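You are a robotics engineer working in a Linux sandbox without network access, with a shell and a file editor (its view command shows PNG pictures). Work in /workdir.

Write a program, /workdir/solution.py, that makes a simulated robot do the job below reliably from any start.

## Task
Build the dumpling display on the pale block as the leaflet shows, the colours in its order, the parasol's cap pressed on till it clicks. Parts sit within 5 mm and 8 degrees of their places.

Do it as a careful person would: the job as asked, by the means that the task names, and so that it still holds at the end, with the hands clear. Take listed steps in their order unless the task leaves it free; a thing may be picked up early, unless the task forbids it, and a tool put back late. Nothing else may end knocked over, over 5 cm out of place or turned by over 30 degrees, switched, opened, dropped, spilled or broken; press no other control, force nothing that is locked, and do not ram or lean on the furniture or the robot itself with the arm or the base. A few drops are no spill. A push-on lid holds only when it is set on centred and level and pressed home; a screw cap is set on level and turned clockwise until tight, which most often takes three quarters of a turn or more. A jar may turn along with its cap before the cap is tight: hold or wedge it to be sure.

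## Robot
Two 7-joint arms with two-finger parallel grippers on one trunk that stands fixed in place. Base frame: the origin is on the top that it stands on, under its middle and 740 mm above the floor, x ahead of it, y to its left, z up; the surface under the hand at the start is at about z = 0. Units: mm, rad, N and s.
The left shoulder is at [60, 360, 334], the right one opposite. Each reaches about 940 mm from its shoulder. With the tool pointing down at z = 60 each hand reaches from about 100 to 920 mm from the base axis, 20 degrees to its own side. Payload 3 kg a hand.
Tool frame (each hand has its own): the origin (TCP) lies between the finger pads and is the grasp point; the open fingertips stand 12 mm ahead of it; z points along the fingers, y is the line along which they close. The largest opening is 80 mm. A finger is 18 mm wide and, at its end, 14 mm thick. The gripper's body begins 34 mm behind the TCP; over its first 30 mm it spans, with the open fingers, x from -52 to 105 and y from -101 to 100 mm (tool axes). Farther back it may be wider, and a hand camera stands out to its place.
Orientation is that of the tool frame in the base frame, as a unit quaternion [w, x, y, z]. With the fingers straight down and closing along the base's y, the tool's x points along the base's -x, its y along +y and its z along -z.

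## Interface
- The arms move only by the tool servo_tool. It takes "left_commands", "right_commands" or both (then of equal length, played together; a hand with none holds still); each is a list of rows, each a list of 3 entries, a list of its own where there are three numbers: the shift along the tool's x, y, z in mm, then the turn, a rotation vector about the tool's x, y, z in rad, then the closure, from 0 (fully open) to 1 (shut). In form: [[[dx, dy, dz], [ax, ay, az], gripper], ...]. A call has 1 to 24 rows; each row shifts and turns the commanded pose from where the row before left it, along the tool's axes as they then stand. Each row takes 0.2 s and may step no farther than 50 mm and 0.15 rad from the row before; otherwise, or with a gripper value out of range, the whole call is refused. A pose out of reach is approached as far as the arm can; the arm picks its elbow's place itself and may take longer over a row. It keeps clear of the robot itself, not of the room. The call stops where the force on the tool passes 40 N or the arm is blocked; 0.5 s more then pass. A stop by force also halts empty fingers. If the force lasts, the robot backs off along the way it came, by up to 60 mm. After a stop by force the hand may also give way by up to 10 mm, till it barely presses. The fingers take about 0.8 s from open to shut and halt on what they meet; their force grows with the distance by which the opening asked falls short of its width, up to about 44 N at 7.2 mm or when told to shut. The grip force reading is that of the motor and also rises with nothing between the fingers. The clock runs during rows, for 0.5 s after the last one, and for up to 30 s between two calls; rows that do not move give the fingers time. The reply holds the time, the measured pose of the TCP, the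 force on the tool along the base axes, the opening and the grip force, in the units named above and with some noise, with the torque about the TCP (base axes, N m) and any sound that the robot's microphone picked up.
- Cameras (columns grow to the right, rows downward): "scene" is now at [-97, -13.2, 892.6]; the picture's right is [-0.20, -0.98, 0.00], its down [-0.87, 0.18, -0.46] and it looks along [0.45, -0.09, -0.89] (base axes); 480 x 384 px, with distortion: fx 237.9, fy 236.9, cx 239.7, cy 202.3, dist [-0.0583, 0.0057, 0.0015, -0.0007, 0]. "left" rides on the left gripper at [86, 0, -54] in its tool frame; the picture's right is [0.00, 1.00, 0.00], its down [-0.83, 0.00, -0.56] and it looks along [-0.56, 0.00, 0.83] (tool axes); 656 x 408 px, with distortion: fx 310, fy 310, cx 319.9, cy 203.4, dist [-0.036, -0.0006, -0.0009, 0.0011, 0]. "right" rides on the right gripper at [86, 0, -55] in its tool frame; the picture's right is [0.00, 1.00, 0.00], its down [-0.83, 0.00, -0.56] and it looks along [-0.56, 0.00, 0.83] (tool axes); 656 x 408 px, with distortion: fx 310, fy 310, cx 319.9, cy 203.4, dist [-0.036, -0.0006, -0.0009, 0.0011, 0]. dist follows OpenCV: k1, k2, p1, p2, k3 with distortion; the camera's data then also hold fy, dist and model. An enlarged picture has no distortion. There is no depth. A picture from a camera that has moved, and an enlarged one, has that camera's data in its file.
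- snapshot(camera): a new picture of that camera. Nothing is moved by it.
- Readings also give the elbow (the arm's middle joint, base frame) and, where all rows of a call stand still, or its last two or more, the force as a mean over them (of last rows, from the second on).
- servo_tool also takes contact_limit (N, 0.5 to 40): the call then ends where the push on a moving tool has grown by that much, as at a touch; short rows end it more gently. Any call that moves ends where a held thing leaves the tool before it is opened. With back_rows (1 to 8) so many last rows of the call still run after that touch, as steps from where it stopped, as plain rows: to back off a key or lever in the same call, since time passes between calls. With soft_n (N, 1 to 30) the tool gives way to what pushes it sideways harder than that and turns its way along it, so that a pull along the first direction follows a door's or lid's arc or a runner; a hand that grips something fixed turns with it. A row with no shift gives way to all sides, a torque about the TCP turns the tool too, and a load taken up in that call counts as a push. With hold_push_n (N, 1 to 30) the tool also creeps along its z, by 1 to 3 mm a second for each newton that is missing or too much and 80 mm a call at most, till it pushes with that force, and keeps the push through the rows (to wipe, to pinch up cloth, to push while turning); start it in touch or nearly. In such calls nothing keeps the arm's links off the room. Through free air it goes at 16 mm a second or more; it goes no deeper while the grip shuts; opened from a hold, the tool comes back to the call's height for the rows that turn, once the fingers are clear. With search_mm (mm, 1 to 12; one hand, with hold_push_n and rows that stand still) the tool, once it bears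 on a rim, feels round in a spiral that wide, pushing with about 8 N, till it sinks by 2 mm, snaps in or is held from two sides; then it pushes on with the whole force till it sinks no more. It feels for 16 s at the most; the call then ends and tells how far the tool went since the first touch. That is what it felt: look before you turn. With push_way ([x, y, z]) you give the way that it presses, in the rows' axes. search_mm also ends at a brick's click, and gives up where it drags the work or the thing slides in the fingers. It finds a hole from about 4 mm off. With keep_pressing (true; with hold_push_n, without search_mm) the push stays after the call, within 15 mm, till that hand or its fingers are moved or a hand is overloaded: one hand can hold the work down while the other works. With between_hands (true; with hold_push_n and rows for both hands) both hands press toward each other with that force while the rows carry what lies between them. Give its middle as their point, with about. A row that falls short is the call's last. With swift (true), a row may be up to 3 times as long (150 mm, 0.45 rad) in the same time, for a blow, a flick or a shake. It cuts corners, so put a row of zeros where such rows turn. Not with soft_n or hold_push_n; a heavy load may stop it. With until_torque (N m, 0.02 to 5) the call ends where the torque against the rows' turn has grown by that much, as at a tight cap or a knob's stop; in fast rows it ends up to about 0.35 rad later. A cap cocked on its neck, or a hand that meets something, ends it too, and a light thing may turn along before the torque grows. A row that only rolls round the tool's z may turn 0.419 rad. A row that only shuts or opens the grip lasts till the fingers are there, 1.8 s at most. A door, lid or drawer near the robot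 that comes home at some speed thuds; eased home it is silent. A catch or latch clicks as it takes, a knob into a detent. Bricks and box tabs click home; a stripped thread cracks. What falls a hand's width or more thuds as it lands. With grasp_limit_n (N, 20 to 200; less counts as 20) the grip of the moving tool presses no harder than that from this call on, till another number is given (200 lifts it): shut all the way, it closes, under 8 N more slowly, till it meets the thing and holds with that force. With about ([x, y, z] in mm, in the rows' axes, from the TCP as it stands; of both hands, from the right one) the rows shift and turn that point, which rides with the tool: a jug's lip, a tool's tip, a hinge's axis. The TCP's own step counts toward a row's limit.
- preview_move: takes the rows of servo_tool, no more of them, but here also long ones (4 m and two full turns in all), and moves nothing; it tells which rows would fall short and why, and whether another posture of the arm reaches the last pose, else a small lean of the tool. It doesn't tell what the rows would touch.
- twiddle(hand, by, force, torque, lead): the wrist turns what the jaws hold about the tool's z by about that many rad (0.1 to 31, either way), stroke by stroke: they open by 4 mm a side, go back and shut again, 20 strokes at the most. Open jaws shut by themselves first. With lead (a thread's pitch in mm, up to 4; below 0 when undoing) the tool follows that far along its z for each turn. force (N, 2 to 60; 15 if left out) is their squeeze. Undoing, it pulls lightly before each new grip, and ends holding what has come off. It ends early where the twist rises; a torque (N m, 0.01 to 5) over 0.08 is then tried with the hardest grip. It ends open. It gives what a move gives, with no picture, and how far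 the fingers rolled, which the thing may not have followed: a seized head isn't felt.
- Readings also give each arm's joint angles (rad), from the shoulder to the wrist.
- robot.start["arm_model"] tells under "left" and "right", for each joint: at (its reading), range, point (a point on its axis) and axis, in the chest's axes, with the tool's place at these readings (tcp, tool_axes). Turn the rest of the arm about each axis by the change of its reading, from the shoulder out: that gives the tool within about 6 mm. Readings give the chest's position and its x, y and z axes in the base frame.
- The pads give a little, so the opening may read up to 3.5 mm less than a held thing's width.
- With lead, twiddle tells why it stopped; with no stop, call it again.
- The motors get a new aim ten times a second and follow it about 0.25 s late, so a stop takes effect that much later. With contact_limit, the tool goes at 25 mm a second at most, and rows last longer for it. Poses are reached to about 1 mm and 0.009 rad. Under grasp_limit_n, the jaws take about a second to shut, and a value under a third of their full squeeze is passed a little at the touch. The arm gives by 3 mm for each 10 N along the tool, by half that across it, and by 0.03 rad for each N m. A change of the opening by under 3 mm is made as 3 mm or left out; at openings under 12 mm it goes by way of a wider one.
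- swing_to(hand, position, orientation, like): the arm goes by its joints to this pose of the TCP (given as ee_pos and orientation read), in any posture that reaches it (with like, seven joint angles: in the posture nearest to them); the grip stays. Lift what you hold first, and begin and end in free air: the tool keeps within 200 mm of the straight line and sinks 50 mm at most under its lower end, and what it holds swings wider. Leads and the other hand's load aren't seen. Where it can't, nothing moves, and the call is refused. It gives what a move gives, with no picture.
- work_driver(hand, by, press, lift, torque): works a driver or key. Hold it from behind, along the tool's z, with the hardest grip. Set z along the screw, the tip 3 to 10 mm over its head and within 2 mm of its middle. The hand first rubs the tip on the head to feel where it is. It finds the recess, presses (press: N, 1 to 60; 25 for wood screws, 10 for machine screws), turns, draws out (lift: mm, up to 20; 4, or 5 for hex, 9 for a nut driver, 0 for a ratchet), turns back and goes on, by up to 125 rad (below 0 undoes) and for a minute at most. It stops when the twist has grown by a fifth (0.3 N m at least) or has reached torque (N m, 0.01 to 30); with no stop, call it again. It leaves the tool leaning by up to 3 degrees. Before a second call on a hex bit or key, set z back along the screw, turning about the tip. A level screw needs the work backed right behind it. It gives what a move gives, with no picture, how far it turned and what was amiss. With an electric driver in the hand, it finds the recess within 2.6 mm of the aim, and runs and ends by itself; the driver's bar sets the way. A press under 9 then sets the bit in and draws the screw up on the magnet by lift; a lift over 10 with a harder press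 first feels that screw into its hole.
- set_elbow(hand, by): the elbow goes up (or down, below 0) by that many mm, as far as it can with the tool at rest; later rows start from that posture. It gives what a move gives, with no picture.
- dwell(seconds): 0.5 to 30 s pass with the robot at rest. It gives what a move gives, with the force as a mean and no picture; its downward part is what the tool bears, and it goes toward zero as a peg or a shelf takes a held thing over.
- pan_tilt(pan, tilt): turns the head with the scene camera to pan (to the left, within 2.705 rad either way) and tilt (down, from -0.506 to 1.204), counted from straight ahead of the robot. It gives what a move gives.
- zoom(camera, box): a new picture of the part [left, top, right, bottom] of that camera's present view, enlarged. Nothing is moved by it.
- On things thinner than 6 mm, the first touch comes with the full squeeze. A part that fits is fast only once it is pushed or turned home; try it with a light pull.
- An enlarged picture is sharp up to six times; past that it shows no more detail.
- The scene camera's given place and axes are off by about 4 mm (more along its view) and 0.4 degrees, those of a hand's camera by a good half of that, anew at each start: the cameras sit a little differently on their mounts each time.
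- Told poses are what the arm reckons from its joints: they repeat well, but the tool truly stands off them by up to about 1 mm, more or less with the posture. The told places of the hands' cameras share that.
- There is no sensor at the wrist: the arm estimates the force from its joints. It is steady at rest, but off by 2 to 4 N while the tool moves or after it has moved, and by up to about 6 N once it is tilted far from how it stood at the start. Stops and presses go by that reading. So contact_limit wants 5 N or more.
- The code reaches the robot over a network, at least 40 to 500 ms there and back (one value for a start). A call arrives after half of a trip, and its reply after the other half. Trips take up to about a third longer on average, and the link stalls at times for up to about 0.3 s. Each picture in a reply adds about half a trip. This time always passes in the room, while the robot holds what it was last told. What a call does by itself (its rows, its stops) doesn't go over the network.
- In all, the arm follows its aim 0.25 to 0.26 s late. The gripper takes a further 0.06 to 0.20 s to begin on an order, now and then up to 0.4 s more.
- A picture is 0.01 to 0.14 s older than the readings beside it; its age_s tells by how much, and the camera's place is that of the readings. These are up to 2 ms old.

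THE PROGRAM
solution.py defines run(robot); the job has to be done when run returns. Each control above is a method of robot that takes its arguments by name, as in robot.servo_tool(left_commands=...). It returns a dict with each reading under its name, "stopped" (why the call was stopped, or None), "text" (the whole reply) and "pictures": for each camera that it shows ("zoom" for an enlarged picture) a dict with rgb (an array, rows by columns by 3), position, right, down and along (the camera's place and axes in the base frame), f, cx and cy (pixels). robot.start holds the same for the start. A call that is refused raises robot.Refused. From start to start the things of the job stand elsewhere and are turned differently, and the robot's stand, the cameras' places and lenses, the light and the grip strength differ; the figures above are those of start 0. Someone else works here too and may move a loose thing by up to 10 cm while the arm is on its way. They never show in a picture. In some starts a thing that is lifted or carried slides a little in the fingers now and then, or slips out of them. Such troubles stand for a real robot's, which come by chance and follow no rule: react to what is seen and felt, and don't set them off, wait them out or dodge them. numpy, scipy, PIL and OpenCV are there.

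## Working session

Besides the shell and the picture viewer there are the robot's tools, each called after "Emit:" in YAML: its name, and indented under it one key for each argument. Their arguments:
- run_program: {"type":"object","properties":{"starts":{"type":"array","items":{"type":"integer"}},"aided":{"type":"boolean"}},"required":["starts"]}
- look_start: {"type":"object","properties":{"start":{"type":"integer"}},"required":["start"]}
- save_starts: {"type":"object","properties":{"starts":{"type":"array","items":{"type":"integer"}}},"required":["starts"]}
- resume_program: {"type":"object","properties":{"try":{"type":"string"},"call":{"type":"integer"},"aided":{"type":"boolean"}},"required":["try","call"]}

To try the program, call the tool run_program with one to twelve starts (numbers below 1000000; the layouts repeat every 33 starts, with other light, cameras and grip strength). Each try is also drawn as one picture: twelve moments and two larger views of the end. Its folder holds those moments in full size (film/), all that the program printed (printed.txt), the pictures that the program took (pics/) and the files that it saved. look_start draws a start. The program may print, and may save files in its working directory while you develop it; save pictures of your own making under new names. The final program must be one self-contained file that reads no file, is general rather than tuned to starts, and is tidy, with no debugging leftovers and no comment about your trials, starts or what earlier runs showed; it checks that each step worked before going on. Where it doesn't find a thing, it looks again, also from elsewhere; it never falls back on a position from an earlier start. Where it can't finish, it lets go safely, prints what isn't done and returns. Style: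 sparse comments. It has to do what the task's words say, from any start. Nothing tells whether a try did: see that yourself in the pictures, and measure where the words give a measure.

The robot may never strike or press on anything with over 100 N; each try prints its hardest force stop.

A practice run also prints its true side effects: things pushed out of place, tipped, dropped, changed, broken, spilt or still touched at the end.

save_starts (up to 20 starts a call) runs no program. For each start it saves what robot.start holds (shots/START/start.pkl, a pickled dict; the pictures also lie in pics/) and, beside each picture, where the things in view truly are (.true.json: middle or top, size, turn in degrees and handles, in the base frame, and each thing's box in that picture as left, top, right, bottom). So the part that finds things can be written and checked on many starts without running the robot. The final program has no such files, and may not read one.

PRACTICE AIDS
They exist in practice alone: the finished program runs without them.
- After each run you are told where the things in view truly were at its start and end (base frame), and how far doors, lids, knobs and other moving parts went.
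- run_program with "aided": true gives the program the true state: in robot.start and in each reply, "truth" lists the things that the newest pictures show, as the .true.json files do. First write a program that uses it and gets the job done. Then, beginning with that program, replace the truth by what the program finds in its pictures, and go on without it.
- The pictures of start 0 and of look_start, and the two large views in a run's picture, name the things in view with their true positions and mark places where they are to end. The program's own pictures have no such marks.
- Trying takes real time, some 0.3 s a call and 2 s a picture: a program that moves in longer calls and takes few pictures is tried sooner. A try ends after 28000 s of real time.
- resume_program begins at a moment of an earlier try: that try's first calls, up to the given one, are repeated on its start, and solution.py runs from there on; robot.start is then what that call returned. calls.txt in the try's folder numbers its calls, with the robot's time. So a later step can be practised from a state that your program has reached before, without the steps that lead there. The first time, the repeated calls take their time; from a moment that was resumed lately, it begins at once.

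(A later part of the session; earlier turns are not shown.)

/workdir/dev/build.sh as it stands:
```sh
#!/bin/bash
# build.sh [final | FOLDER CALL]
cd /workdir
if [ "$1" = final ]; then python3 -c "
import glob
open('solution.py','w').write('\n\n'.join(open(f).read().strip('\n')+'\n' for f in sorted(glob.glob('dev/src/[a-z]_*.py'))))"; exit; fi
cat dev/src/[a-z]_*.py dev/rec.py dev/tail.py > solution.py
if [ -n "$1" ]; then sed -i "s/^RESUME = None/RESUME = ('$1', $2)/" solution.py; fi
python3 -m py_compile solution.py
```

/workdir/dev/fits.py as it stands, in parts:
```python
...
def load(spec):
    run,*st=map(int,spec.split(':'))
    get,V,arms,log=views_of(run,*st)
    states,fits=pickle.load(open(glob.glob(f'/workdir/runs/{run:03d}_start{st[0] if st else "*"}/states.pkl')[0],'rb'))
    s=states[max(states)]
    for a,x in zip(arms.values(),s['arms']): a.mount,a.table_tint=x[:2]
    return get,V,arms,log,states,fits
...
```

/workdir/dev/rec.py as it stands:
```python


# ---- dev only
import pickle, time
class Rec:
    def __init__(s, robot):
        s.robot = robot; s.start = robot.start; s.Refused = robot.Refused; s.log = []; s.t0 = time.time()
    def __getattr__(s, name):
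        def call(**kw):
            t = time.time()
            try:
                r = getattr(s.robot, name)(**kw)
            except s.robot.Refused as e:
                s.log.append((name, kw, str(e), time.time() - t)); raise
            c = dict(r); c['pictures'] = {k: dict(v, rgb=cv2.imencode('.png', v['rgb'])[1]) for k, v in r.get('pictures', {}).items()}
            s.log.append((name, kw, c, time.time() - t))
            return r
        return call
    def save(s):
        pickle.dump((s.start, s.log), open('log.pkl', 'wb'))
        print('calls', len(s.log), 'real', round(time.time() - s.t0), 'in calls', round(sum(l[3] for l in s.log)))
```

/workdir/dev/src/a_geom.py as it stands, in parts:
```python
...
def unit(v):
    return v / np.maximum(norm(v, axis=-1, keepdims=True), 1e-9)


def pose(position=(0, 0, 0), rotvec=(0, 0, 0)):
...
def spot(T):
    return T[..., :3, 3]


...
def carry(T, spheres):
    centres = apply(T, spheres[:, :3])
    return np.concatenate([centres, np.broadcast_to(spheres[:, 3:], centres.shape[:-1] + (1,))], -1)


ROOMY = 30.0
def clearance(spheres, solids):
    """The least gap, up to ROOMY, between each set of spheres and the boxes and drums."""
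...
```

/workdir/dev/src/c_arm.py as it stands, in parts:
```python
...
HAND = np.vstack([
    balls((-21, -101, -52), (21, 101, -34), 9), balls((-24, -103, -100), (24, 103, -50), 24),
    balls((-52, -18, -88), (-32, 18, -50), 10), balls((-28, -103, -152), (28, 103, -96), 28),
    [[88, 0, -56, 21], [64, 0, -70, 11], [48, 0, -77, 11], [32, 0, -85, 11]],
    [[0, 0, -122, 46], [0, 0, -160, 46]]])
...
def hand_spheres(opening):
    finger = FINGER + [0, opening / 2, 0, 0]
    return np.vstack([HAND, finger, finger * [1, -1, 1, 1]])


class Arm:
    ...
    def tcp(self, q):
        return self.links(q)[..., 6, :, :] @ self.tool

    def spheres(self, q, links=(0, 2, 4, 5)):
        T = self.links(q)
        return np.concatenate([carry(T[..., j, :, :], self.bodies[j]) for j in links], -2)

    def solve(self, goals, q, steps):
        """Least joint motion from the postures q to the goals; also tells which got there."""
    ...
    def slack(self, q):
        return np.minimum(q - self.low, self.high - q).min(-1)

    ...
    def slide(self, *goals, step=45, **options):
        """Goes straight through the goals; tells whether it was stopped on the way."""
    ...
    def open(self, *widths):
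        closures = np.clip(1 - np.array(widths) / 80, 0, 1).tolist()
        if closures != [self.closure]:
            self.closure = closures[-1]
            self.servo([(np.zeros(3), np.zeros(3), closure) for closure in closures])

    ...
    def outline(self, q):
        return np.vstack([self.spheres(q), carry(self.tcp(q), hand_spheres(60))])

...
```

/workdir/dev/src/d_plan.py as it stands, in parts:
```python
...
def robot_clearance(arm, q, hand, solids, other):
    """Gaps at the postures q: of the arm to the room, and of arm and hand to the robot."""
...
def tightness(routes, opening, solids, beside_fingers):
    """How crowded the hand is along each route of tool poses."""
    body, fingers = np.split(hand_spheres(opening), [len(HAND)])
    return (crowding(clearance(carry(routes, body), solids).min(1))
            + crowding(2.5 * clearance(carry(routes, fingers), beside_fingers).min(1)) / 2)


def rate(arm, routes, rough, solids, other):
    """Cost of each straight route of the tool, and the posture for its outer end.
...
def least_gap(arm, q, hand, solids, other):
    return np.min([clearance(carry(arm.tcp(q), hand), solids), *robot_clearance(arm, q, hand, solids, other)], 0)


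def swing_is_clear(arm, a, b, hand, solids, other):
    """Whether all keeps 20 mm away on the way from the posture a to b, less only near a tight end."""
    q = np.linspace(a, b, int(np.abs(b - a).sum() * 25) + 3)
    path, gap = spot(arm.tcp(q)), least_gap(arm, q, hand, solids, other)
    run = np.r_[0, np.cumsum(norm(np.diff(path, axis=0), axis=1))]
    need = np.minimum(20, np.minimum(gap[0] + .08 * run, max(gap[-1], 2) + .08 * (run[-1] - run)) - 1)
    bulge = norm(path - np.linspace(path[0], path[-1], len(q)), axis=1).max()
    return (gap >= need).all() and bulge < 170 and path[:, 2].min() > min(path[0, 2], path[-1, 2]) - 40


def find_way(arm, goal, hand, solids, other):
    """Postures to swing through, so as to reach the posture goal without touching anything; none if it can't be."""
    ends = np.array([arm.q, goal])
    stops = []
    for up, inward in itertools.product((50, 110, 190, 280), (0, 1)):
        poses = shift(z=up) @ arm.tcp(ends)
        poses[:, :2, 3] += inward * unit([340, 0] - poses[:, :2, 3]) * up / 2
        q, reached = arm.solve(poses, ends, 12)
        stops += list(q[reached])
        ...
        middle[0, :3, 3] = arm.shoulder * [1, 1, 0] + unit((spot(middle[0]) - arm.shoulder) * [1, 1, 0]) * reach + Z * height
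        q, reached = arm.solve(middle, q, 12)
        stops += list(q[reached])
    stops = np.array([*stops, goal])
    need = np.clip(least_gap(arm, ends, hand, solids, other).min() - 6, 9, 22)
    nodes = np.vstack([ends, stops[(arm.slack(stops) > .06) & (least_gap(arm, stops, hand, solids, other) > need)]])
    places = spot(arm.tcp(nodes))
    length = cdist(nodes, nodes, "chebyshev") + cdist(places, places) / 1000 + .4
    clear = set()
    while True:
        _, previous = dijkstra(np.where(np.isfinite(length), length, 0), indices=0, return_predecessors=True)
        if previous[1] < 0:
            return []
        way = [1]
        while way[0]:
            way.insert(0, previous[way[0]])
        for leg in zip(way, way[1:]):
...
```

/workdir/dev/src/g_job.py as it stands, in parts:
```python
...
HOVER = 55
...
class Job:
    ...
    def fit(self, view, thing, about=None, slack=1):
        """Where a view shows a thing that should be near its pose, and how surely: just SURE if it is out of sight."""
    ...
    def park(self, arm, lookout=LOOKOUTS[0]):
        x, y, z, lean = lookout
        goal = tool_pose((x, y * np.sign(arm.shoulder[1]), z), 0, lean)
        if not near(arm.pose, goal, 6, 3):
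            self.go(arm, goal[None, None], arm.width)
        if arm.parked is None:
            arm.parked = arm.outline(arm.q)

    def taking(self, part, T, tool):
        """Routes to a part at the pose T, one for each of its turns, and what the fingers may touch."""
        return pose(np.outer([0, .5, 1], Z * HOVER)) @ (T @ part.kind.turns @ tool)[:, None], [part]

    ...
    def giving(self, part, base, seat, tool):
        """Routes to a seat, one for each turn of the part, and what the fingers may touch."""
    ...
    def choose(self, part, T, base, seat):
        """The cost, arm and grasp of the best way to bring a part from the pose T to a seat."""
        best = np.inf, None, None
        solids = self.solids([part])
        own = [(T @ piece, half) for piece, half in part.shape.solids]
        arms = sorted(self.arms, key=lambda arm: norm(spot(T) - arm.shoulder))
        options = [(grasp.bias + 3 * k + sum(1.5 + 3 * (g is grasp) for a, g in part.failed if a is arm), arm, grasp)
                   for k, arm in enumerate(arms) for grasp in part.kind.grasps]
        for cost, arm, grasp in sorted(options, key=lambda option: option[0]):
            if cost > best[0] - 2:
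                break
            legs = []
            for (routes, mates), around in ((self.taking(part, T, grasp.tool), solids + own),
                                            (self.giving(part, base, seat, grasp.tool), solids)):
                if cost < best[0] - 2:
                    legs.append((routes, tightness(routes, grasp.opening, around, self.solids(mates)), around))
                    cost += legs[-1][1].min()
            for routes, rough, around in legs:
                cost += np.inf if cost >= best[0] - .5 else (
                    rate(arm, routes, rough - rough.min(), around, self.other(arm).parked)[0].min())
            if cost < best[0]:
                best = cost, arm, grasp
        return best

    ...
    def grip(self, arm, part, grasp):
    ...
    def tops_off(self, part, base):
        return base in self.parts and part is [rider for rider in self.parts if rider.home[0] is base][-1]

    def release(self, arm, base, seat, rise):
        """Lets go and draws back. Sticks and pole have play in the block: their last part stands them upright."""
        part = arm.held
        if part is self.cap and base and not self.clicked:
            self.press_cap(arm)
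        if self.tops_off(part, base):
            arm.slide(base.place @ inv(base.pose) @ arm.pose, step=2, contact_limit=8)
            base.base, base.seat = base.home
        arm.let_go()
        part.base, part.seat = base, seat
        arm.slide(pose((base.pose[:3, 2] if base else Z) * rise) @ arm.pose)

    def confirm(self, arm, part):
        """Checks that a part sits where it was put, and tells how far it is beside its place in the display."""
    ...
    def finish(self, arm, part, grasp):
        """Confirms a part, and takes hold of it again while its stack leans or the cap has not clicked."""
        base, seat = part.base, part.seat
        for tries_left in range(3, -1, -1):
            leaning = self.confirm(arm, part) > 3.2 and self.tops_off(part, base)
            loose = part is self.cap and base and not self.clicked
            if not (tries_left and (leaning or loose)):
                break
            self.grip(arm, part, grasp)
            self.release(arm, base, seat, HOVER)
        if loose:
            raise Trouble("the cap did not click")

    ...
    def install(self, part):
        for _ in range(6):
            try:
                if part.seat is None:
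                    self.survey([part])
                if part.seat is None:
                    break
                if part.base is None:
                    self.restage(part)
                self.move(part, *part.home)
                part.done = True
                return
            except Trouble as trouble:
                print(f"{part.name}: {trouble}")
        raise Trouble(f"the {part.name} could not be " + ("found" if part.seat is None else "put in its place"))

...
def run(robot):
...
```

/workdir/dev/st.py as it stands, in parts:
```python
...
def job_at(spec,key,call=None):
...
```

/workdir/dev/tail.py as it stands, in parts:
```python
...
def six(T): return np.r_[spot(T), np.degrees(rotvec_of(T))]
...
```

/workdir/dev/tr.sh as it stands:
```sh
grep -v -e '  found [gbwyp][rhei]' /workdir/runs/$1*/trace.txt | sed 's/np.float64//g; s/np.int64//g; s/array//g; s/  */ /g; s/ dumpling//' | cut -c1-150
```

```bash
cd /workdir; python3 - <<'EOF'
from dev.ed import *
rep(G,'''                if cost < best[0] - 2:
                    legs.append((routes, tightness(routes, grasp.opening, around, self.solids(mates)), around))
                    cost += legs[-1][1].min()
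            for routes, rough, around in legs:
                cost += np.inf if cost >= best[0] - .5 else (
                    rate(arm, routes, rough - rough.min(), around, self.other(arm).parked)[0].min())
''','''                legs.append((routes, tightness(routes, grasp.opening, around, self.solids(mates)), around))
                cost += legs[-1][1].min()
            for routes, rough, around in legs:
                if cost >= best[0] - 1:
                    cost = np.inf
                    break
                cost += rate(arm, routes, rough - rough.min(), around, self.other(arm).parked)[0].min()
''')
rep(D,'''    need = np.minimum(20, np.minimum(gap[0] + .08 * run, max(gap[-1], 2) + .08 * (run[-1] - run)) - 1)
''','''    need = np.minimum(20, np.minimum(gap[0] + .08 * run, max(gap[-1], 2) + .08 * (run[-1] - run)))
    need -= np.clip(min(gap[0], gap[-1]) / 4, 1, 5) * (min(gap[0], gap[-1]) < ROOMY - 1)
''')
sub(D,'def find_way','    clear = set()','''def stops_between(arm, ends):
    """Postures to stop at between two others: over each of them, half way and higher, and scattered around."""
    rng = np.random.default_rng(0)
    tools, level = arm.tcp(ends), [1, 1, 0]
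    tries = []
    for q, T in zip(ends, tools):
        inward = unit(340 * X - spot(T) * level)
        tries += [(pose(up * (Z + inward * share)) @ T, q) for up in (50, 110, 190, 280) for share in (0, .5)]
        tries += [(pose(up * (Z + rng.normal(size=3) * level / 3)) @ T @ pose(rotvec=rng.normal(size=3) * up / 900),
                   q + rng.normal(size=7) * up / 900) for up in np.linspace(25, 260, 24)]
    for share, height, reach in itertools.product((.25, .5, .75), (320, 450, 580), (270, 360, 450)):
        q = ends[0] + share * (ends[1] - ends[0])
        T = arm.tcp(q)
        T[:3, 3] = arm.shoulder * level + unit((spot(T) - arm.shoulder) * level) * reach + Z * height
        tries.append((T, q))
    q, reached = arm.solve(*map(np.array, zip(*tries)), 12)
    return q[reached & (arm.slack(q) > .06)]


def find_way(arm, goal, hand, solids, other):
    """Postures to swing through, so as to reach the posture goal without touching anything; none if it can't be."""
    ends = np.array([arm.q, goal])
    if swing_is_clear(arm, *ends, hand, solids, other):
        return [goal]
    stops = stops_between(arm, ends)
    need = np.clip(least_gap(arm, ends, hand, solids, other).min() - 6, 9, 22)
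    nodes = np.vstack([ends, stops[least_gap(arm, stops, hand, solids, other) > need]])
    places = spot(arm.tcp(nodes))
    length = cdist(nodes, nodes, "chebyshev") + cdist(places, places) / 1000 + .4
''')
rep(G,'''    def release(self, arm, base, seat, rise):
        """Lets go and draws back. Sticks and pole have play in the block: their last part stands them upright."""
''','''    def release(self, arm, base, seat, rise, play=1.2):
        """Lets go and draws back. Sticks and pole can lean in the block: their last part stands them upright."""
''')
rep(G,'''            arm.slide(base.place @ inv(base.pose) @ arm.pose, step=2, contact_limit=8)
''','''            upright = base.place @ inv(base.pose) @ arm.pose
            way = (spot(upright) - spot(arm.pose)) * [1, 1, 0]
            arm.slide(pose(way * min(.7, play / (norm(way) + .1))) @ upright, step=2, contact_limit=8)
''')
sub(G,'        for tries_left in range(3, -1, -1):','        if loose:','''        for attempt in range(4):
            viewer = arm
            if part is self.cap and base:  # from the side, the pole's lean doesn't show well
                self.park(arm)
                viewer = min(self.arms, key=lambda arm: norm(spot(arm.pose) - spot(part.pose)))
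            leaning = self.confirm(viewer, part) > 3.2 and self.tops_off(part, base)
            loose = part is self.cap and base and not self.clicked
            if attempt == 3 or not (leaning or loose):
                break
            self.grip(arm, part, grasp)
            self.release(arm, base, seat, HOVER, play=1.9 + .7 * attempt)
''')
rep(G,'''        for _ in range(6):
            try:
                if part.seat is None:''','''        for _ in range(8):
            try:
                if part.seat is None:''')
EOF
dev/build.sh; cat > /tmp/d1.py <<'EOF'
import sys; sys.path.insert(0,'/workdir')
from dev.st import *
def case(key,call,idx,side,inh,opening,w):
    j=job_at('22',key,call-110)
    p=j.parts[idx]; arm=j.arms[side]
    arm.held=p; arm.in_hand=pose(inh[:3],np.radians(inh[3:])); p.base=p.seat=None
    routes,mates=j.giving(p,*p.home,inv(arm.in_hand))
    solids,other=j.solids(),j.other(arm)
    rough=tightness(routes,opening,solids,j.solids(mates))
    cost,post=rate(arm,routes,rough,solids,other.outline(other.q))
    for b in np.argsort(cost)[:min(2,np.isfinite(cost).sum())]:
        hand=arm.hand(); o=other.outline(other.q); t=time.time()
        w=find_way(arm,post[b],hand,solids,o); print(call,[spot(arm.tcp(q)).round() for q in w],round(time.time()-t,1))
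case(346,368,16,0,[11.4,0.4,73.6,0.3,-165.,0.1],26,0)
case(346,436,16,0,[37.2,0.2,63.7,0.2,-149.7,-0.3],26,0)
case(499,506,18,1,[-9.,0.,34.6,0.,165.2,0.3],36,0)
j=job_at('22',346,346-110); p=j.parts[16]; t=time.time()
c,a,g=j.choose(p,p.pose,*p.home); print(c,a.side,six(g.tool),time.time()-t)
EOF
python3 - < /tmp/d1.py; timeout 550 python3 - 4 5 11 17 < dev/t5.py
```

```text
368 [array([378., 111., 208.]), array([360., 106., 132.])] 1.1
436 [array([480., 151., 331.]), array([360.,  98., 132.])] 2.5
506 [array([237., -75., 187.]), array([ 423., -151.,  256.])] 0.4
506 [array([237., -75., 187.]), array([ 444., -174.,  281.]), array([ 433., -164.,  256.])] 1.2
5.454777499913283 left [ -8.   0.  74.   0. 165.   0.] 0.6305735111236572
4: stR0:3 stR0:3 stR0:3 stR0:3 L-15:5 L-15:3 L-30:6 L-30:5 L0:4 R15:8 L-15:4 L-15:6 R-30:12 R15:7 L0:4 L-30:5 siR-30:5 poR0:1 caL0:4 caL-90:26 caL-90:20 12 s
5: stR-30:5 stL15:7 stL-15:8 stR30:9 R0:5 L-15:5 L-30:6 L-45:7 L-15:3 R15:7 L-15:5 L-15:5 L-60:15 R15:7 L15:5 L-30:6 siR-30:6 poR-15:2 caR-45:5 ca-:inf ca-:inf 20 s
11: stL15:7 stL15:9 stL30:12 stL15:15 L-45:7 L-30:6 L-30:6 L-45:9 L-15:4 L-45:7 L-30:5 L-15:5 L-60:13 R15:10 L-30:8 L-45:6 siR45:16 poR-30:5 caR-30:4 caL-90:14 caR-75:11 24 s
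17: stR-30:5 stL0:5 stL0:6 stL15:7 L-30:6 L-15:4 L15:5 L-45:7 L-15:4 L-30:6 L-15:4 L-15:7 L-45:8 R15:8 L0:6 L-30:5 siR-30:6 poR-15:4 caR-45:6 ca-:inf ca-:inf 14 s
```

```bash
cd /workdir; python3 - <<'EOF'
from dev.ed import *
sub(D,'    need = np.minimum(20, np.minimum(gap[0] + .08','    bulge =','''    first, last = min(gap[0], .8 * gap[0]), .8 * max(gap[-1], 2)
    need = np.minimum(20, np.minimum(first + .08 * run, last + .08 * (run[-1] - run)) - 1)
''')
EOF
dev/build.sh; python3 - < /tmp/d1.py
```

```text
368 [array([378., 111., 208.]), array([360., 106., 132.])] 0.9
436 [array([480., 151., 331.]), array([360.,  98., 132.])] 2.8
506 [array([188., -62., 115.]), array([237., -75., 187.]), array([ 433., -160.,  281.]), array([ 423., -151.,  256.])] 2.1
506 [array([ 284., -137.,  269.]), array([ 433., -164.,  256.])] 2.2
5.454777499913283 left [ -8.   0.  74.   0. 165.   0.] 0.6059975624084473
```

Emit:
run_program:
  starts: [44,7,9]

```text
start 44: the program ran to its end; ended at 744 s after 325 calls; force stops 0; side effects: none; picture: runs/023_start44/film.png
truly, at the start (base frame, mm): bamboo stick middle [221.0, -278.0, 85.0], turned -84.0 degrees; bamboo stick middle [226.0, -322.0, 85.0], turned -84.0 degrees; bamboo stick middle [231.0, -367.0, 85.0], turned -84.0 degrees; bamboo stick middle [236.0, -412.0, 85.0], turned -84.0 degrees; green dumpling middle [251.0, 248.0, 18.0], turned -94.0 degrees; white dumpling middle [379.0, 301.0, 18.0], turned -94.0 degrees; pink dumpling middle [199.0, 377.0, 18.0], turned -94.0 degrees; brown dumpling middle [312.0, 244.0, 18.0], turned -94.0 degrees; yellow dumpling middle [260.0, 372.0, 18.0], turned -94.0 degrees; green dumpling middle [322.0, 367.0, 18.0], turned -94.0 degrees; green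 dumpling middle [194.0, 315.0, 18.0], turned -94.0 degrees; white dumpling middle [317.0, 305.0, 18.0], turned -94.0 degrees; pink dumpling middle [374.0, 239.0, 18.0], turned -94.0 degrees; brown dumpling middle [189.0, 253.0, 18.0], turned -94.0 degrees; yellow dumpling middle [384.0, 362.0, 18.0], turned -94.0 degrees; green dumpling middle [256.0, 310.0, 18.0], turned -94.0 degrees
truly, at the end (base frame, mm): bamboo stick middle [207.0, 43.0, 85.0], turned -90.0 degrees; bamboo stick middle [210.0, -12.0, 85.0], turned -90.0 degrees; bamboo stick middle [212.0, -67.0, 85.0], turned -90.0 degrees; bamboo stick middle [210.0, -122.0, 85.0], turned -90.0 degrees; green dumpling middle [251.0, 248.0, 18.0], turned -94.0 degrees; white dumpling middle [379.0, 301.0, 18.0], turned -94.0 degrees; pink dumpling middle [223.0, 359.0, 18.0], turned -96.0 degrees; brown dumpling middle [312.0, 244.0, 18.0], turned -94.0 degrees; yellow dumpling middle [260.0, 372.0, 18.0], turned -94.0 degrees; green dumpling middle [322.0, 367.0, 18.0], turned -94.0 degrees; green dumpling middle [194.0, 315.0, 18.0], turned -94.0 degrees; white dumpling middle [317.0, 305.0, 18.0], turned -94.0 degrees; pink dumpling middle [374.0, 239.0, 18.0], turned -94.0 degrees; brown dumpling middle [189.0, 253.0, 18.0], turned -94.0 degrees; yellow dumpling middle [384.0, 362.0, 18.0], turned -94.0 degrees; green dumpling middle [256.0, 310.0, 18.0], turned -94.0 degrees
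green dumpling: the fingers did not get the green dumpling
green dumpling: no room for the right hand
green dumpling: the fingers did not get the green dumpling
green dumpling: the fingers did not get the green dumpling
green dumpling: no room for the right hand
green dumpling: the fingers did not get the green dumpling
green dumpling: the fingers did not get the green dumpling
green dumpling: the fingers did not get the green dumpling
Stopped: the green dumpling could not be found. Not done: green dumpling, brown dumpling, green dumpling, brown dumpling, white dumpling, yellow dumpling, white dumpling, yellow dumpling, pink dumpling, green dumpling, pink dumpling, green dumpling, sign, pole, canopy, cap
calls 325 real 1550 in calls 1095
robot time 744

start 7: the program ran to its end; ended at 674 s after 418 calls; force stops 0; side effects: none; picture: runs/023_start7/film.png
truly, at the start (base frame, mm): bamboo stick middle [373.0, -284.0, 85.0], turned -83.0 degrees; bamboo stick middle [378.0, -328.0, 85.0], turned -83.0 degrees; bamboo stick middle [383.0, -373.0, 85.0], turned -83.0 degrees; green dumpling middle [331.0, 330.0, 18.0], turned -82.0 degrees; white dumpling middle [445.0, 409.0, 18.0], turned -82.0 degrees; brown dumpling middle [392.0, 339.0, 18.0], turned -82.0 degrees; yellow dumpling middle [313.0, 452.0, 18.0], turned -82.0 degrees; green dumpling middle [374.0, 461.0, 18.0], turned -82.0 degrees; green dumpling middle [261.0, 382.0, 18.0], turned -82.0 degrees; white dumpling middle [383.0, 400.0, 18.0], turned -82.0 degrees; pink dumpling middle [454.0, 348.0, 18.0], turned -82.0 degrees; brown dumpling middle [270.0, 321.0, 18.0], turned -82.0 degrees; yellow dumpling middle [436.0, 470.0, 18.0], turned -82.0 degrees; green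 dumpling middle [322.0, 391.0, 18.0], turned -82.0 degrees; blue sign middle [434.0, -251.0, 63.0], turned -83.0 degrees; parasol pole middle [445.0, -343.0, 102.0], turned -83.0 degrees
truly, at the end (base frame, mm): bamboo stick middle [357.0, 143.0, 85.0], turned -90.0 degrees; bamboo stick middle [359.0, 88.0, 85.0], turned -90.0 degrees; bamboo stick middle [360.0, 33.0, 85.0], turned 89.0 degrees; bamboo stick middle [358.0, -22.0, 85.0], turned -90.0 degrees; green dumpling middle [357.0, 143.0, 81.0], turned -35.0 degrees; white dumpling middle [356.0, 143.0, 108.0], turned -141.0 degrees; pink dumpling middle [359.0, 33.0, 135.0], turned -157.0 degrees; brown dumpling middle [358.0, 88.0, 81.0], turned -40.0 degrees; yellow dumpling middle [357.0, -23.0, 108.0], turned 158.0 degrees; green dumpling middle [360.0, 34.0, 81.0], turned 143.0 degrees; green dumpling middle [357.0, -22.0, 135.0], turned -126.0 degrees; white dumpling middle [360.0, 34.0, 108.0], turned -140.0 degrees; pink dumpling middle [355.0, 143.0, 135.0], turned -21.0 degrees; brown dumpling middle [358.0, -22.0, 81.0], turned -79.0 degrees; yellow dumpling middle [357.0, 88.0, 108.0], turned -96.0 degrees; green dumpling middle [358.0, 89.0, 135.0], turned -139.0 degrees
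brown dumpling: the brown dumpling is not where it was
heard 413 snap
calls 418 real 1347 in calls 1208
robot time 674

start 9: the program ran to its end; ended at 734 s after 435 calls; force stops 0; side effects: none; picture: runs/023_start9/film.png
truly, at the start (base frame, mm): bamboo stick middle [397.0, -333.0, 85.0], turned -62.0 degrees; bamboo stick middle [418.0, -373.0, 85.0], turned -62.0 degrees; bamboo stick middle [439.0, -413.0, 85.0], turned -62.0 degrees; bamboo stick middle [460.0, -453.0, 85.0], turned -62.0 degrees; green dumpling middle [400.0, 232.0, 18.0], turned -85.0 degrees; white dumpling middle [517.0, 305.0, 18.0], turned -85.0 degrees; pink dumpling middle [327.0, 350.0, 18.0], turned -85.0 degrees; brown dumpling middle [461.0, 238.0, 18.0], turned -85.0 degrees; yellow dumpling middle [388.0, 356.0, 18.0], turned -85.0 degrees; green dumpling middle [450.0, 361.0, 18.0], turned -85.0 degrees; green dumpling middle [332.0, 289.0, 18.0], turned -85.0 degrees; white dumpling middle [456.0, 300.0, 18.0], turned -85.0 degrees; pink dumpling middle [523.0, 244.0, 18.0], turned -85.0 degrees; brown dumpling middle [338.0, 227.0, 18.0], turned -85.0 degrees; yellow dumpling middle [512.0, 367.0, 18.0], turned -85.0 degrees; green dumpling middle [394.0, 294.0, 18.0], turned -85.0 degrees
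truly, at the end (base frame, mm): bamboo stick middle [310.0, 43.0, 85.0], turned -90.0 degrees; bamboo stick middle [310.0, -12.0, 85.0], turned 90.0 degrees; bamboo stick middle [310.0, -67.0, 85.0], turned -90.0 degrees; bamboo stick middle [312.0, -122.0, 85.0], turned -90.0 degrees; green dumpling middle [313.0, -122.0, 135.0], turned 169.0 degrees; white dumpling middle [310.0, 43.0, 108.0], turned -160.0 degrees; pink dumpling middle [311.0, 43.0, 135.0], turned -40.0 degrees; brown dumpling middle [310.0, -12.0, 81.0], turned 170.0 degrees; yellow dumpling middle [310.0, -12.0, 108.0], turned 140.0 degrees; green dumpling middle [310.0, 43.0, 81.0], turned -175.0 degrees; green dumpling middle [310.0, -67.0, 81.0], turned -115.0 degrees; white dumpling middle [310.0, -67.0, 108.0], turned 167.0 degrees; pink dumpling middle [311.0, -67.0, 135.0], turned -172.0 degrees; brown dumpling middle [312.0, -122.0, 81.0], turned -114.0 degrees; yellow dumpling middle [313.0, -122.0, 108.0], turned -86.0 degrees; green dumpling middle [310.0, -11.0, 135.0], turned -145.0 degrees
heard 430 snap
calls 435 real 1439 in calls 1286
robot time 733
```

View /workdir/runs/023_start7/film.png

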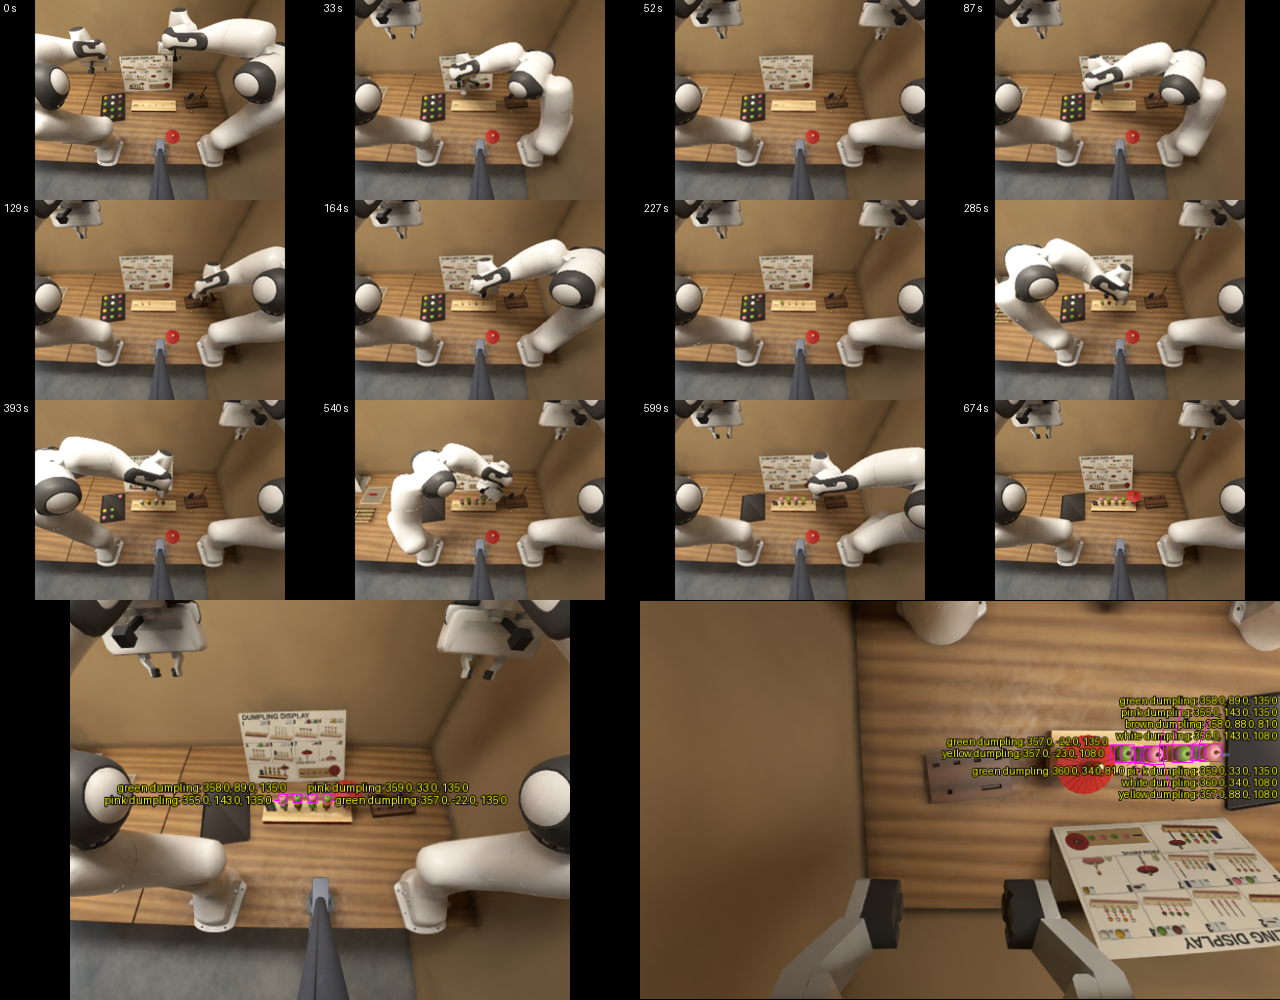

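```bash
cd /workdir; dev/tr.sh 023_start44 | sed -n '/INSTALL 4 /,$p' | grep -v -e settled -e 'fit block' -e found -e fixtures| cut -c1-130 | head -70
```

```text
151 331s INSTALL 4 green
153 355s take green right [ 3.8 0. 20. -0. -150. -0. ] at [193.2 315.1 4. ]
157 364s fit green 0.84 d [-0.1 0. -0.3] [0. 0. 0.]
158 366s slide 9 off [ 0.4 -0.6 38.5] F [0.3, 1.0, 1.9] w 42.5 
159 367s !! grip the fingers did not get the green
159 367s SURVEY 1
167 378s fit green 0.19 d [ 3.9 -5. 0.4] [0.1 0.2 0. ]
168 378s fit green 0.26 d [14.6 -1. -0.2] [0.1 0.4 0. ]
184 378s take green right [ -1.9 0. 20.7 0. 165. 0. ] at [193.2 315.5 4. ]
188 424s refused right [ 6. 10. 8. 18. -8. 6. -3.] [194.2 313.8 79.7]
189 424s refused right [ 6. 10. 9. 17. -8. 7. -6.] [194.6 314.1 79.7]
189 424s !! grip no room for the right hand
189 424s take green right [ 3.8 0. 20. -0. -150. -0. ] at [193.2 315.5 4. ]
192 450s fit green 0.84 d [ 0.1 -0.4 -0.2] [0. 0. 0.]
193 452s slide 9 off [ 0.1 -0.4 39. ] F [0.7, -0.3, 2.3] w 42.5 
194 453s !! grip the fingers did not get the green
194 453s SURVEY 1
201 462s fit green 0.20 d [ 4. -5. 0.4] [0.3 0.1 0. ]
202 462s fit green 0.25 d [14.4 -1. -0.4] [-0.8 1.1 -0. ]
217 462s take green right [ -1.9 0. 20.7 0. 165. 0. ] at [193.2 315.5 4. ]
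221 519s refused right [ 6. 11. 9. 17. -7. 8. -9.] [194.9 314.5 79.7]
223 520s fit green 0.71 d [-0.9 -0.8 -0.2] [0. 0. 0.]
224 522s slide 9 off [ 0.6 -0.1 46.3] F [1.6, 0.7, 0.4] w 42.9 
225 523s !! grip the fingers did not get the green
225 523s SURVEY 1
232 530s fit green 0.19 d [ 3.9 -4.9 0.5] [0.4 0.3 0. ]
233 530s fit green 0.29 d [14.8 -0.9 -0. ] [-0.5 0.5 -0. ]
249 530s take green right [ -1. 0. 17.4 0. 165. 0. ] at [193.2 315.5 4. ]
254 578s refused right [ 6. 11. 9. 16. -7. 9. -12.] [194.2 315.2 76.3]
254 578s refused right [ 6. 11. 9. 16. -7. 9. -12.] [194.2 315.2 76.3]
255 578s refused right [ 6. 11. 9. 17. -8. 8. -9.] [194.1 315. 76.3]
256 578s refused right [ 6. 11. 10. 14. -7. 11. -17.] [194.2 315.8 76.3]
257 578s refused right [ 6. 11. 10. 15. -7. 10. -15.] [194.2 315.5 76.3]
258 578s refused right [ 6. 10. 8. 17. -8. 6. -3.] [193.7 314.6 76.3]
258 578s !! grip no room for the right hand
258 578s take green right [ 2. 0. 17. -0. -150. -0.] at [193.2 315.5 4. ]
260 609s fit green 0.82 d [-0.5 -0.4 -0.3] [0. 0. 0.]
261 611s slide 9 off [-0.1 0.3 41.4] F [1.1, -1.0, 1.2] w 43.3 
262 612s !! grip the fingers did not get the green
262 612s SURVEY 1
269 619s fit green 0.18 d [ 3.9 -5. 0.4] [0.2 0.3 0. ]
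270 619s fit green 0.28 d [14.5 -0.5 -0.2] [-0.6 0.7 -0. ]
285 619s take green right [ -1.9 0. 20.7 0. 165. 0. ] at [193.2 315.5 4. ]
289 668s refused right [ 6. 11. 9. 17. -7. 8. -9.] [194.9 314.5 79.7]
291 670s fit green 0.71 d [-1.1 -0.8 -0.2] [0. 0. 0.]
292 671s slide 9 off [ 0.5 0.6 48.2] F [0.9, 0.5, 1.9] w 42.9 
293 672s !! grip the fingers did not get the green
293 672s SURVEY 1
300 679s fit green 0.18 d [ 4.7 -4.9 0.1] [-0.1 -0.4 -0. ]
301 679s fit green 0.26 d [14.7 -0.7 -0.3] [-0.4 0.7 -0. ]
317 679s take green right [ 3.8 0. 20. -0. -150. -0. ] at [193.2 315.5 4. ]
321 733s fit green 0.83 d [ 0.1 -0.3 -0.3] [0. 0. 0.]
322 735s slide 9 off [ 0.6 0.1 38.6] F [0.0, -0.1, 2.6] w 43.3 
323 736s !! grip the fingers did not get the green
```

```bash
cd /workdir; cat > /tmp/d2.py <<'EOF'
import sys; sys.path.insert(0,'/workdir')
from dev.st import *
s,log=pickle.load(open('runs/023_start44/log.pkl','rb'))[:2]
print(log[157][2]['text'][:700]); print(log[187][2])
j=job_at('23:44',151,158); p=j.parts[4]; L_,R_=j.arms
print('R q',R_.q,'L q',L_.q)
o=L_.outline(L_.q)
print('gap',robot_clearance(R_,R_.q[None],HAND,j.solids(),o))
mv=np.vstack([R_.spheres(R_.q),carry(R_.pose,HAND)]); d=cdist(mv[:,:3],o[:,:3])-mv[:,3:]-o[:,3]; i,k=np.unravel_index(d.argmin(),d.shape); print(d.min(),mv[i],o[k])
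j=job_at('23:44',151,151); p=j.parts[4]; L_,R_=j.arms
solids=j.solids([p])
for g in p.kind.grasps[:14]:
  out=[]
  for a in j.arms:
    for (routes,mates) in (j.taking(p,p.pose,g.tool), j.giving(p,*p.home,g.tool)):
        r=tightness(routes,g.opening,solids,j.solids(mates)); c=rate(a,routes,r,solids,j.other(a).parked)[0]
        out+= [r.min(),c.min()]
  print(six(g.tool)[[0,2,4]],round(g.bias,1),np.array(out))
EOF
python3 - < /tmp/d2.py
```

```text
t: 366.3
left_ee_pos: [400.2, 339.8, 600.2]
left_orientation: [-0.209, 0.0, 0.978, 0.001]
left_contact_force: [1.0, 1.1, -0.4]
left_wrist_torque: [-0.25, 0.15, 0.12]
left_gripper_width: 36.3
left_grip_force: 0.0
left_joint angles: [0.038, -0.291, 0.005, 1.642, 0.021, 2.211, 0.052]
left_elbow: [47.9, 359.9, 659.9]
right_ee_pos: [195.4, 311.2, 62.2]
right_orientation: [-0.225, 0.48, 0.837, 0.132]
right_contact_force: [0.3, 1.0, 1.9]
right_wrist_torque: [-0.26, 0.06, 0.01]
right_gripper_width: 42.5
right_grip_force: 0.0
right_joint angles: [0.424, 1.136, 0.918, 1.824, -1.037, 0.358, -3.421]
right_elbow: [313.1, -173.9, 422.0]
right hand out of reach, approached as far as the arm can: row 4 (row
it found no way there; nothing moved
R q [ 0.42  1.14  0.92  1.82 -1.04  0.36 -3.42] L q [ 0.04 -0.29  0.01  1.64  0.02  2.21  0.05]
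gap (array([30.]), array([13.81]))
31.628943343314376 [170.92 352.25 154.91  21.  ] [ 60.17 359.99 173.9   60.  ]
[ -0.   17.5 180. ] 0.5 [ inf  inf 1.22 2.9   inf  inf 1.22  inf]
[ -0.  21. 180.] 0.9 [ 6.11   inf  0.4   2.06  6.11 27.08  0.4    inf]
[ -1.04  17.36 165.  ] 1.8 [ inf  inf 0.85 1.95  inf  inf 0.85 6.23]
[ -1.94  20.74 165.  ] 2.2 [4.87  inf 0.27 1.35 4.87 8.01 0.27 4.57]
[   1.04   17.36 -165.  ] 1.8 [ inf  inf 0.85 2.69  inf  inf 0.85 6.14]
[   1.94   20.74 -165.  ] 2.2 [ inf  inf 0.27 2.12  inf  inf 0.27 4.5 ]
[ -2.    16.96 150.  ] 3.0 [ inf  inf 0.5  0.81  inf  inf 0.5  1.37]
[ -3.75  20.   150.  ] 3.4 [ 9.42   inf  0.13  0.44  9.42 18.75  0.13  1.  ]
[   2.     16.96 -150.  ] 3.0 [ 4.92   inf  0.5   1.68  4.92 13.47  0.5   0.85]
[   3.75   20.   -150.  ] 3.4 [1.58  inf 0.13 1.31 1.58 9.8  0.13 0.48]
[ -2.83  16.33 135.  ] 4.2 [ inf  inf 0.07 0.47  inf  inf 0.07 0.99]
[ -5.3  18.8 135. ] 4.7 [ inf  inf 0.01 0.41  inf  inf 0.01 0.93]
[   2.83   16.33 -135.  ] 4.2 [ inf  inf 0.07 1.22  inf  inf 0.07 0.41]
[   5.3   18.8 -135. ] 4.7 [ inf  inf 0.01 1.15  inf  inf 0.01 0.35]
```

```bash
cd /workdir; for s in 7 9; do echo == $s; dev/tr.sh 023_start$s | grep -e beside -e INSTALL -e '!!' -e STOP -e refused| awk '/INSTALL/{printf "\n%s %s %s:",$1,$4,$5; next} /beside/{printf " b%s",$4; next} /STOP/{sub(/.*off/,""); sub(/F.*/,""); printf " S%s",$0; next} {printf " [%s]",$0}'; done
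```

```text
== 7

47 0 stick: b0.5
64 1 stick: S [0.4 0.1 2.6]  b0.4
80 2 stick: S [-0.5 0.5 2.7]  b0.3
97 3 stick: S [-0.3 -0.3 2.3]  b0.3
115 4 green: b2.1
131 5 brown: [134 209s !! grip the brown is not where it was] b2.0
172 6 green: b3.2
187 7 brown: b1.7
203 8 white: b3.8
219 9 yellow: b2.3
233 10 white: b2.9
248 11 yellow: b2.4
263 12 pink: b0.4
279 13 green: b3.6 b3.3 b2.1
313 14 pink: b0.4
329 15 green: b2.5
345 16 sign: b0.3
364 17 pole: b0.6
379 18 canopy: b1.5
397 19 cap: S [-0.2 -1. 14.3]  b1.8== 9
 S [-0.2 0.8 2.6]  b155.0
63 0 stick: S [ 1.3 0.9 23.2]  S [0.4 0.3 3.5]  b1.6
91 1 stick: S [-0.1 -0.1 22.5]  b0.3
114 2 stick: S [0.6 0.2 2.8]  b1.9
131 3 stick: S [-0.2 0.9 3.8]  b2.2
146 4 green: b2.6
162 5 brown: b2.0
177 6 green: b2.7
194 7 brown: b3.2
209 8 white: b4.4
225 9 yellow: b3.7
239 10 white: b4.7
254 11 yellow: b4.2
269 12 pink: b0.7
284 13 green: b0.5
300 14 pink: b0.8
320 15 green: b5.0 b3.7 b3.4 b3.2
360 16 sign: b1.1
378 17 pole: S [0.2 0.6 2.9]  b0.5
396 18 canopy: b1.3
414 19 cap: S [ 0.9 -0.4 3.2]  b1.0
```

```bash
cd /workdir; cat > /tmp/d3.py <<'EOF'
import sys; sys.path.insert(0,'/workdir')
from dev.st import *
s,log=pickle.load(open('runs/023_start44/log.pkl','rb'))[:2]
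print(log[157][2]['text'][600:1100])
get,V,arms,log,states,fits=load('23:7')
key=max(states); j=job_at('23:7',key)
for p in j.parts[:16]: p.base,p.seat=p.home
B=j.block.pose.copy()
for c in V:
    if c<275: continue
    v=get(c)
    if v.arm is None: continue
    v.arm.held=None
    F=[f for f in fits if f[0]==c and f[1]=='block' and f[4]>.5]
    j.block.pose=F[0][3] if F else B
    out=[]
    for k in range(4):
        p=j.parts[12+k]
        if c<[275,290,325,340][k]: continue
        T,sup=j.fit(v,p,slack=2)
        if sup>.6: out.append(f'{k}: {(spot(T)-spot(p.place))[:2].round(1)} {sup:.2f}')
    if out: print(c,bool(F),*out)
EOF
python3 - < /tmp/d3.py
```

```text
_elbow: [313.1, -173.9, 422.0]
right hand out of reach, approached as far as the arm can: row 4 (row 4: the arm would meet the robot's body; short by 7.0 mm and 0.0 rad)
right joints allow a turn about the tool's z of: [0.0, 0.0]
chest position: [0.1, 0.0, 333.9]
chest axes: [[1.0, 0.0, 0.0], [0.0, 1.0, 0.0], [0.0, 0.0, 1.0]]
head pan, tilt: [-0.154, 1.154]
279 True 0: [-0.1 -0.3] 0.88
289 True 0: [-0.2 -0.3] 0.93
297 True 0: [-4.3 -0.4] 0.87 1: [-3.2 -1. ] 0.88
299 True 0: [-4.2 -0.4] 0.91 1: [-3.2 -1.1] 0.89
305 True 0: [-4.3 -0.5] 0.91 1: [ 3.  -0.6] 0.87
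307 True 0: [-4.5 -0.4] 0.93 1: [ 2.7 -0.5] 0.88
313 True 0: [-4.4 -0.4] 0.94 1: [-1.9 -0.2] 0.86
322 False 1: [-1.9  1.6] 0.87
323 True 1: [-1.8  1.1] 0.87
329 True 1: [-1.7  0.9] 0.87 2: [-0.4  0.3] 0.89
339 True 2: [-0.6  0.3] 0.88
345 True 2: [-0.7  1.2] 0.87 3: [-2.3  0.7] 0.86
356 True 0: [-4.4 -0.4] 0.89
364 False 0: [-3.9  0.3] 0.91
389 False 1: [-1.1 -0.2] 0.85 2: [ 0.1 -0.8] 0.81 3: [-2.  -0.7] 0.62
390 False 2: [ 0.1 -0.7] 0.86 3: [-2.  -0.5] 0.67
418 True 3: [-2.5 -0. ] 0.87
```

```bash
cd /workdir; cat > /tmp/d3.py <<'EOF'
import sys; sys.path.insert(0,'/workdir')
from dev.st import *
s,log=pickle.load(open('runs/023_start7/log.pkl','rb'))[:2]
for c in range(286,298):
    j=job_at('23:7',279,c); n,k,r,t=log[c-1]
    p=j.parts[12]; p.base,p.seat=p.home
    a=j.arms[0] if ('left_commands' in k or k.get('hand')=='left' or k.get('camera')=='left') else j.arms[1]
    own=[(q.pose@T,h) for q in (j.parts[0],j.parts[4],j.parts[8],p) for T,h in q.shape.solids]
    body,fing=np.split(hand_spheres(a.width),[len(HAND)])
    print(c,n,a.side,(inv(j.block.pose)@a.pose)[:3,3].round(1),'y',(inv(j.block.pose)@a.pose)[:3,1].round(2),'z',(inv(j.block.pose)@a.pose)[:3,2].round(2),a.width,clearance(carry(a.pose,body),own).round(1),clearance(carry(a.pose,fing),own).round(1))
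EOF
python3 - < /tmp/d3.py; python3 - 23:7 289 297 305 313 < dev/fits.py
```

```text
286 swing_to left [-28.9  -1.7 257.4] y [-0.5   0.87  0.02] z [-0.43 -0.23 -0.87] 29.8 30.0 30.0
287 swing_to left [-29.9  -1.6 207.2] y [-0.5   0.87  0.01] z [-0.43 -0.24 -0.87] 29.8 30.0 30.0
288 zoom left [-29.9  -1.6 207.2] y [-0.5   0.87  0.01] z [-0.43 -0.24 -0.87] 29.8 30.0 30.0
289 zoom left [-29.9  -1.6 207.2] y [-0.5   0.87  0.01] z [-0.43 -0.24 -0.87] 29.8 30.0 30.0
290 servo_tool left [-28.1  -2.3 187.5] y [-0.5   0.87  0.02] z [-0.43 -0.23 -0.87] 29.8 30.0 30.0
291 servo_tool left [-29.   -3.9 187.3] y [-0.5   0.87  0.02] z [-0.43 -0.23 -0.87] 29.8 30.0 30.0
292 servo_tool left [-29.   -2.6 187.1] y [-0.5   0.87  0.02] z [-0.43 -0.23 -0.87] 29.8 30.0 30.0
293 servo_tool left [-28.7  -1.8 144.1] y [-0.5   0.87  0.01] z [-0.42 -0.23 -0.88] 29.8 30.0 21.9
294 servo_tool left [-28.3   2.4 144.3] y [-0.5   0.87 -0.01] z [-0.42 -0.25 -0.87] 29.8 30.0 23.7
295 servo_tool left [-28.3   2.5 144.2] y [-0.5   0.87 -0.01] z [-0.42 -0.26 -0.87] 42.8 30.0 23.4
296 servo_tool left [-28.6   2.3 208.2] y [-0.5   0.87 -0.01] z [-0.43 -0.25 -0.87] 42.8 30.0 30.0
297 zoom left [-28.6   2.3 208.2] y [-0.5   0.87 -0.01] z [-0.43 -0.25 -0.87] 42.8 30.0 30.0
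```

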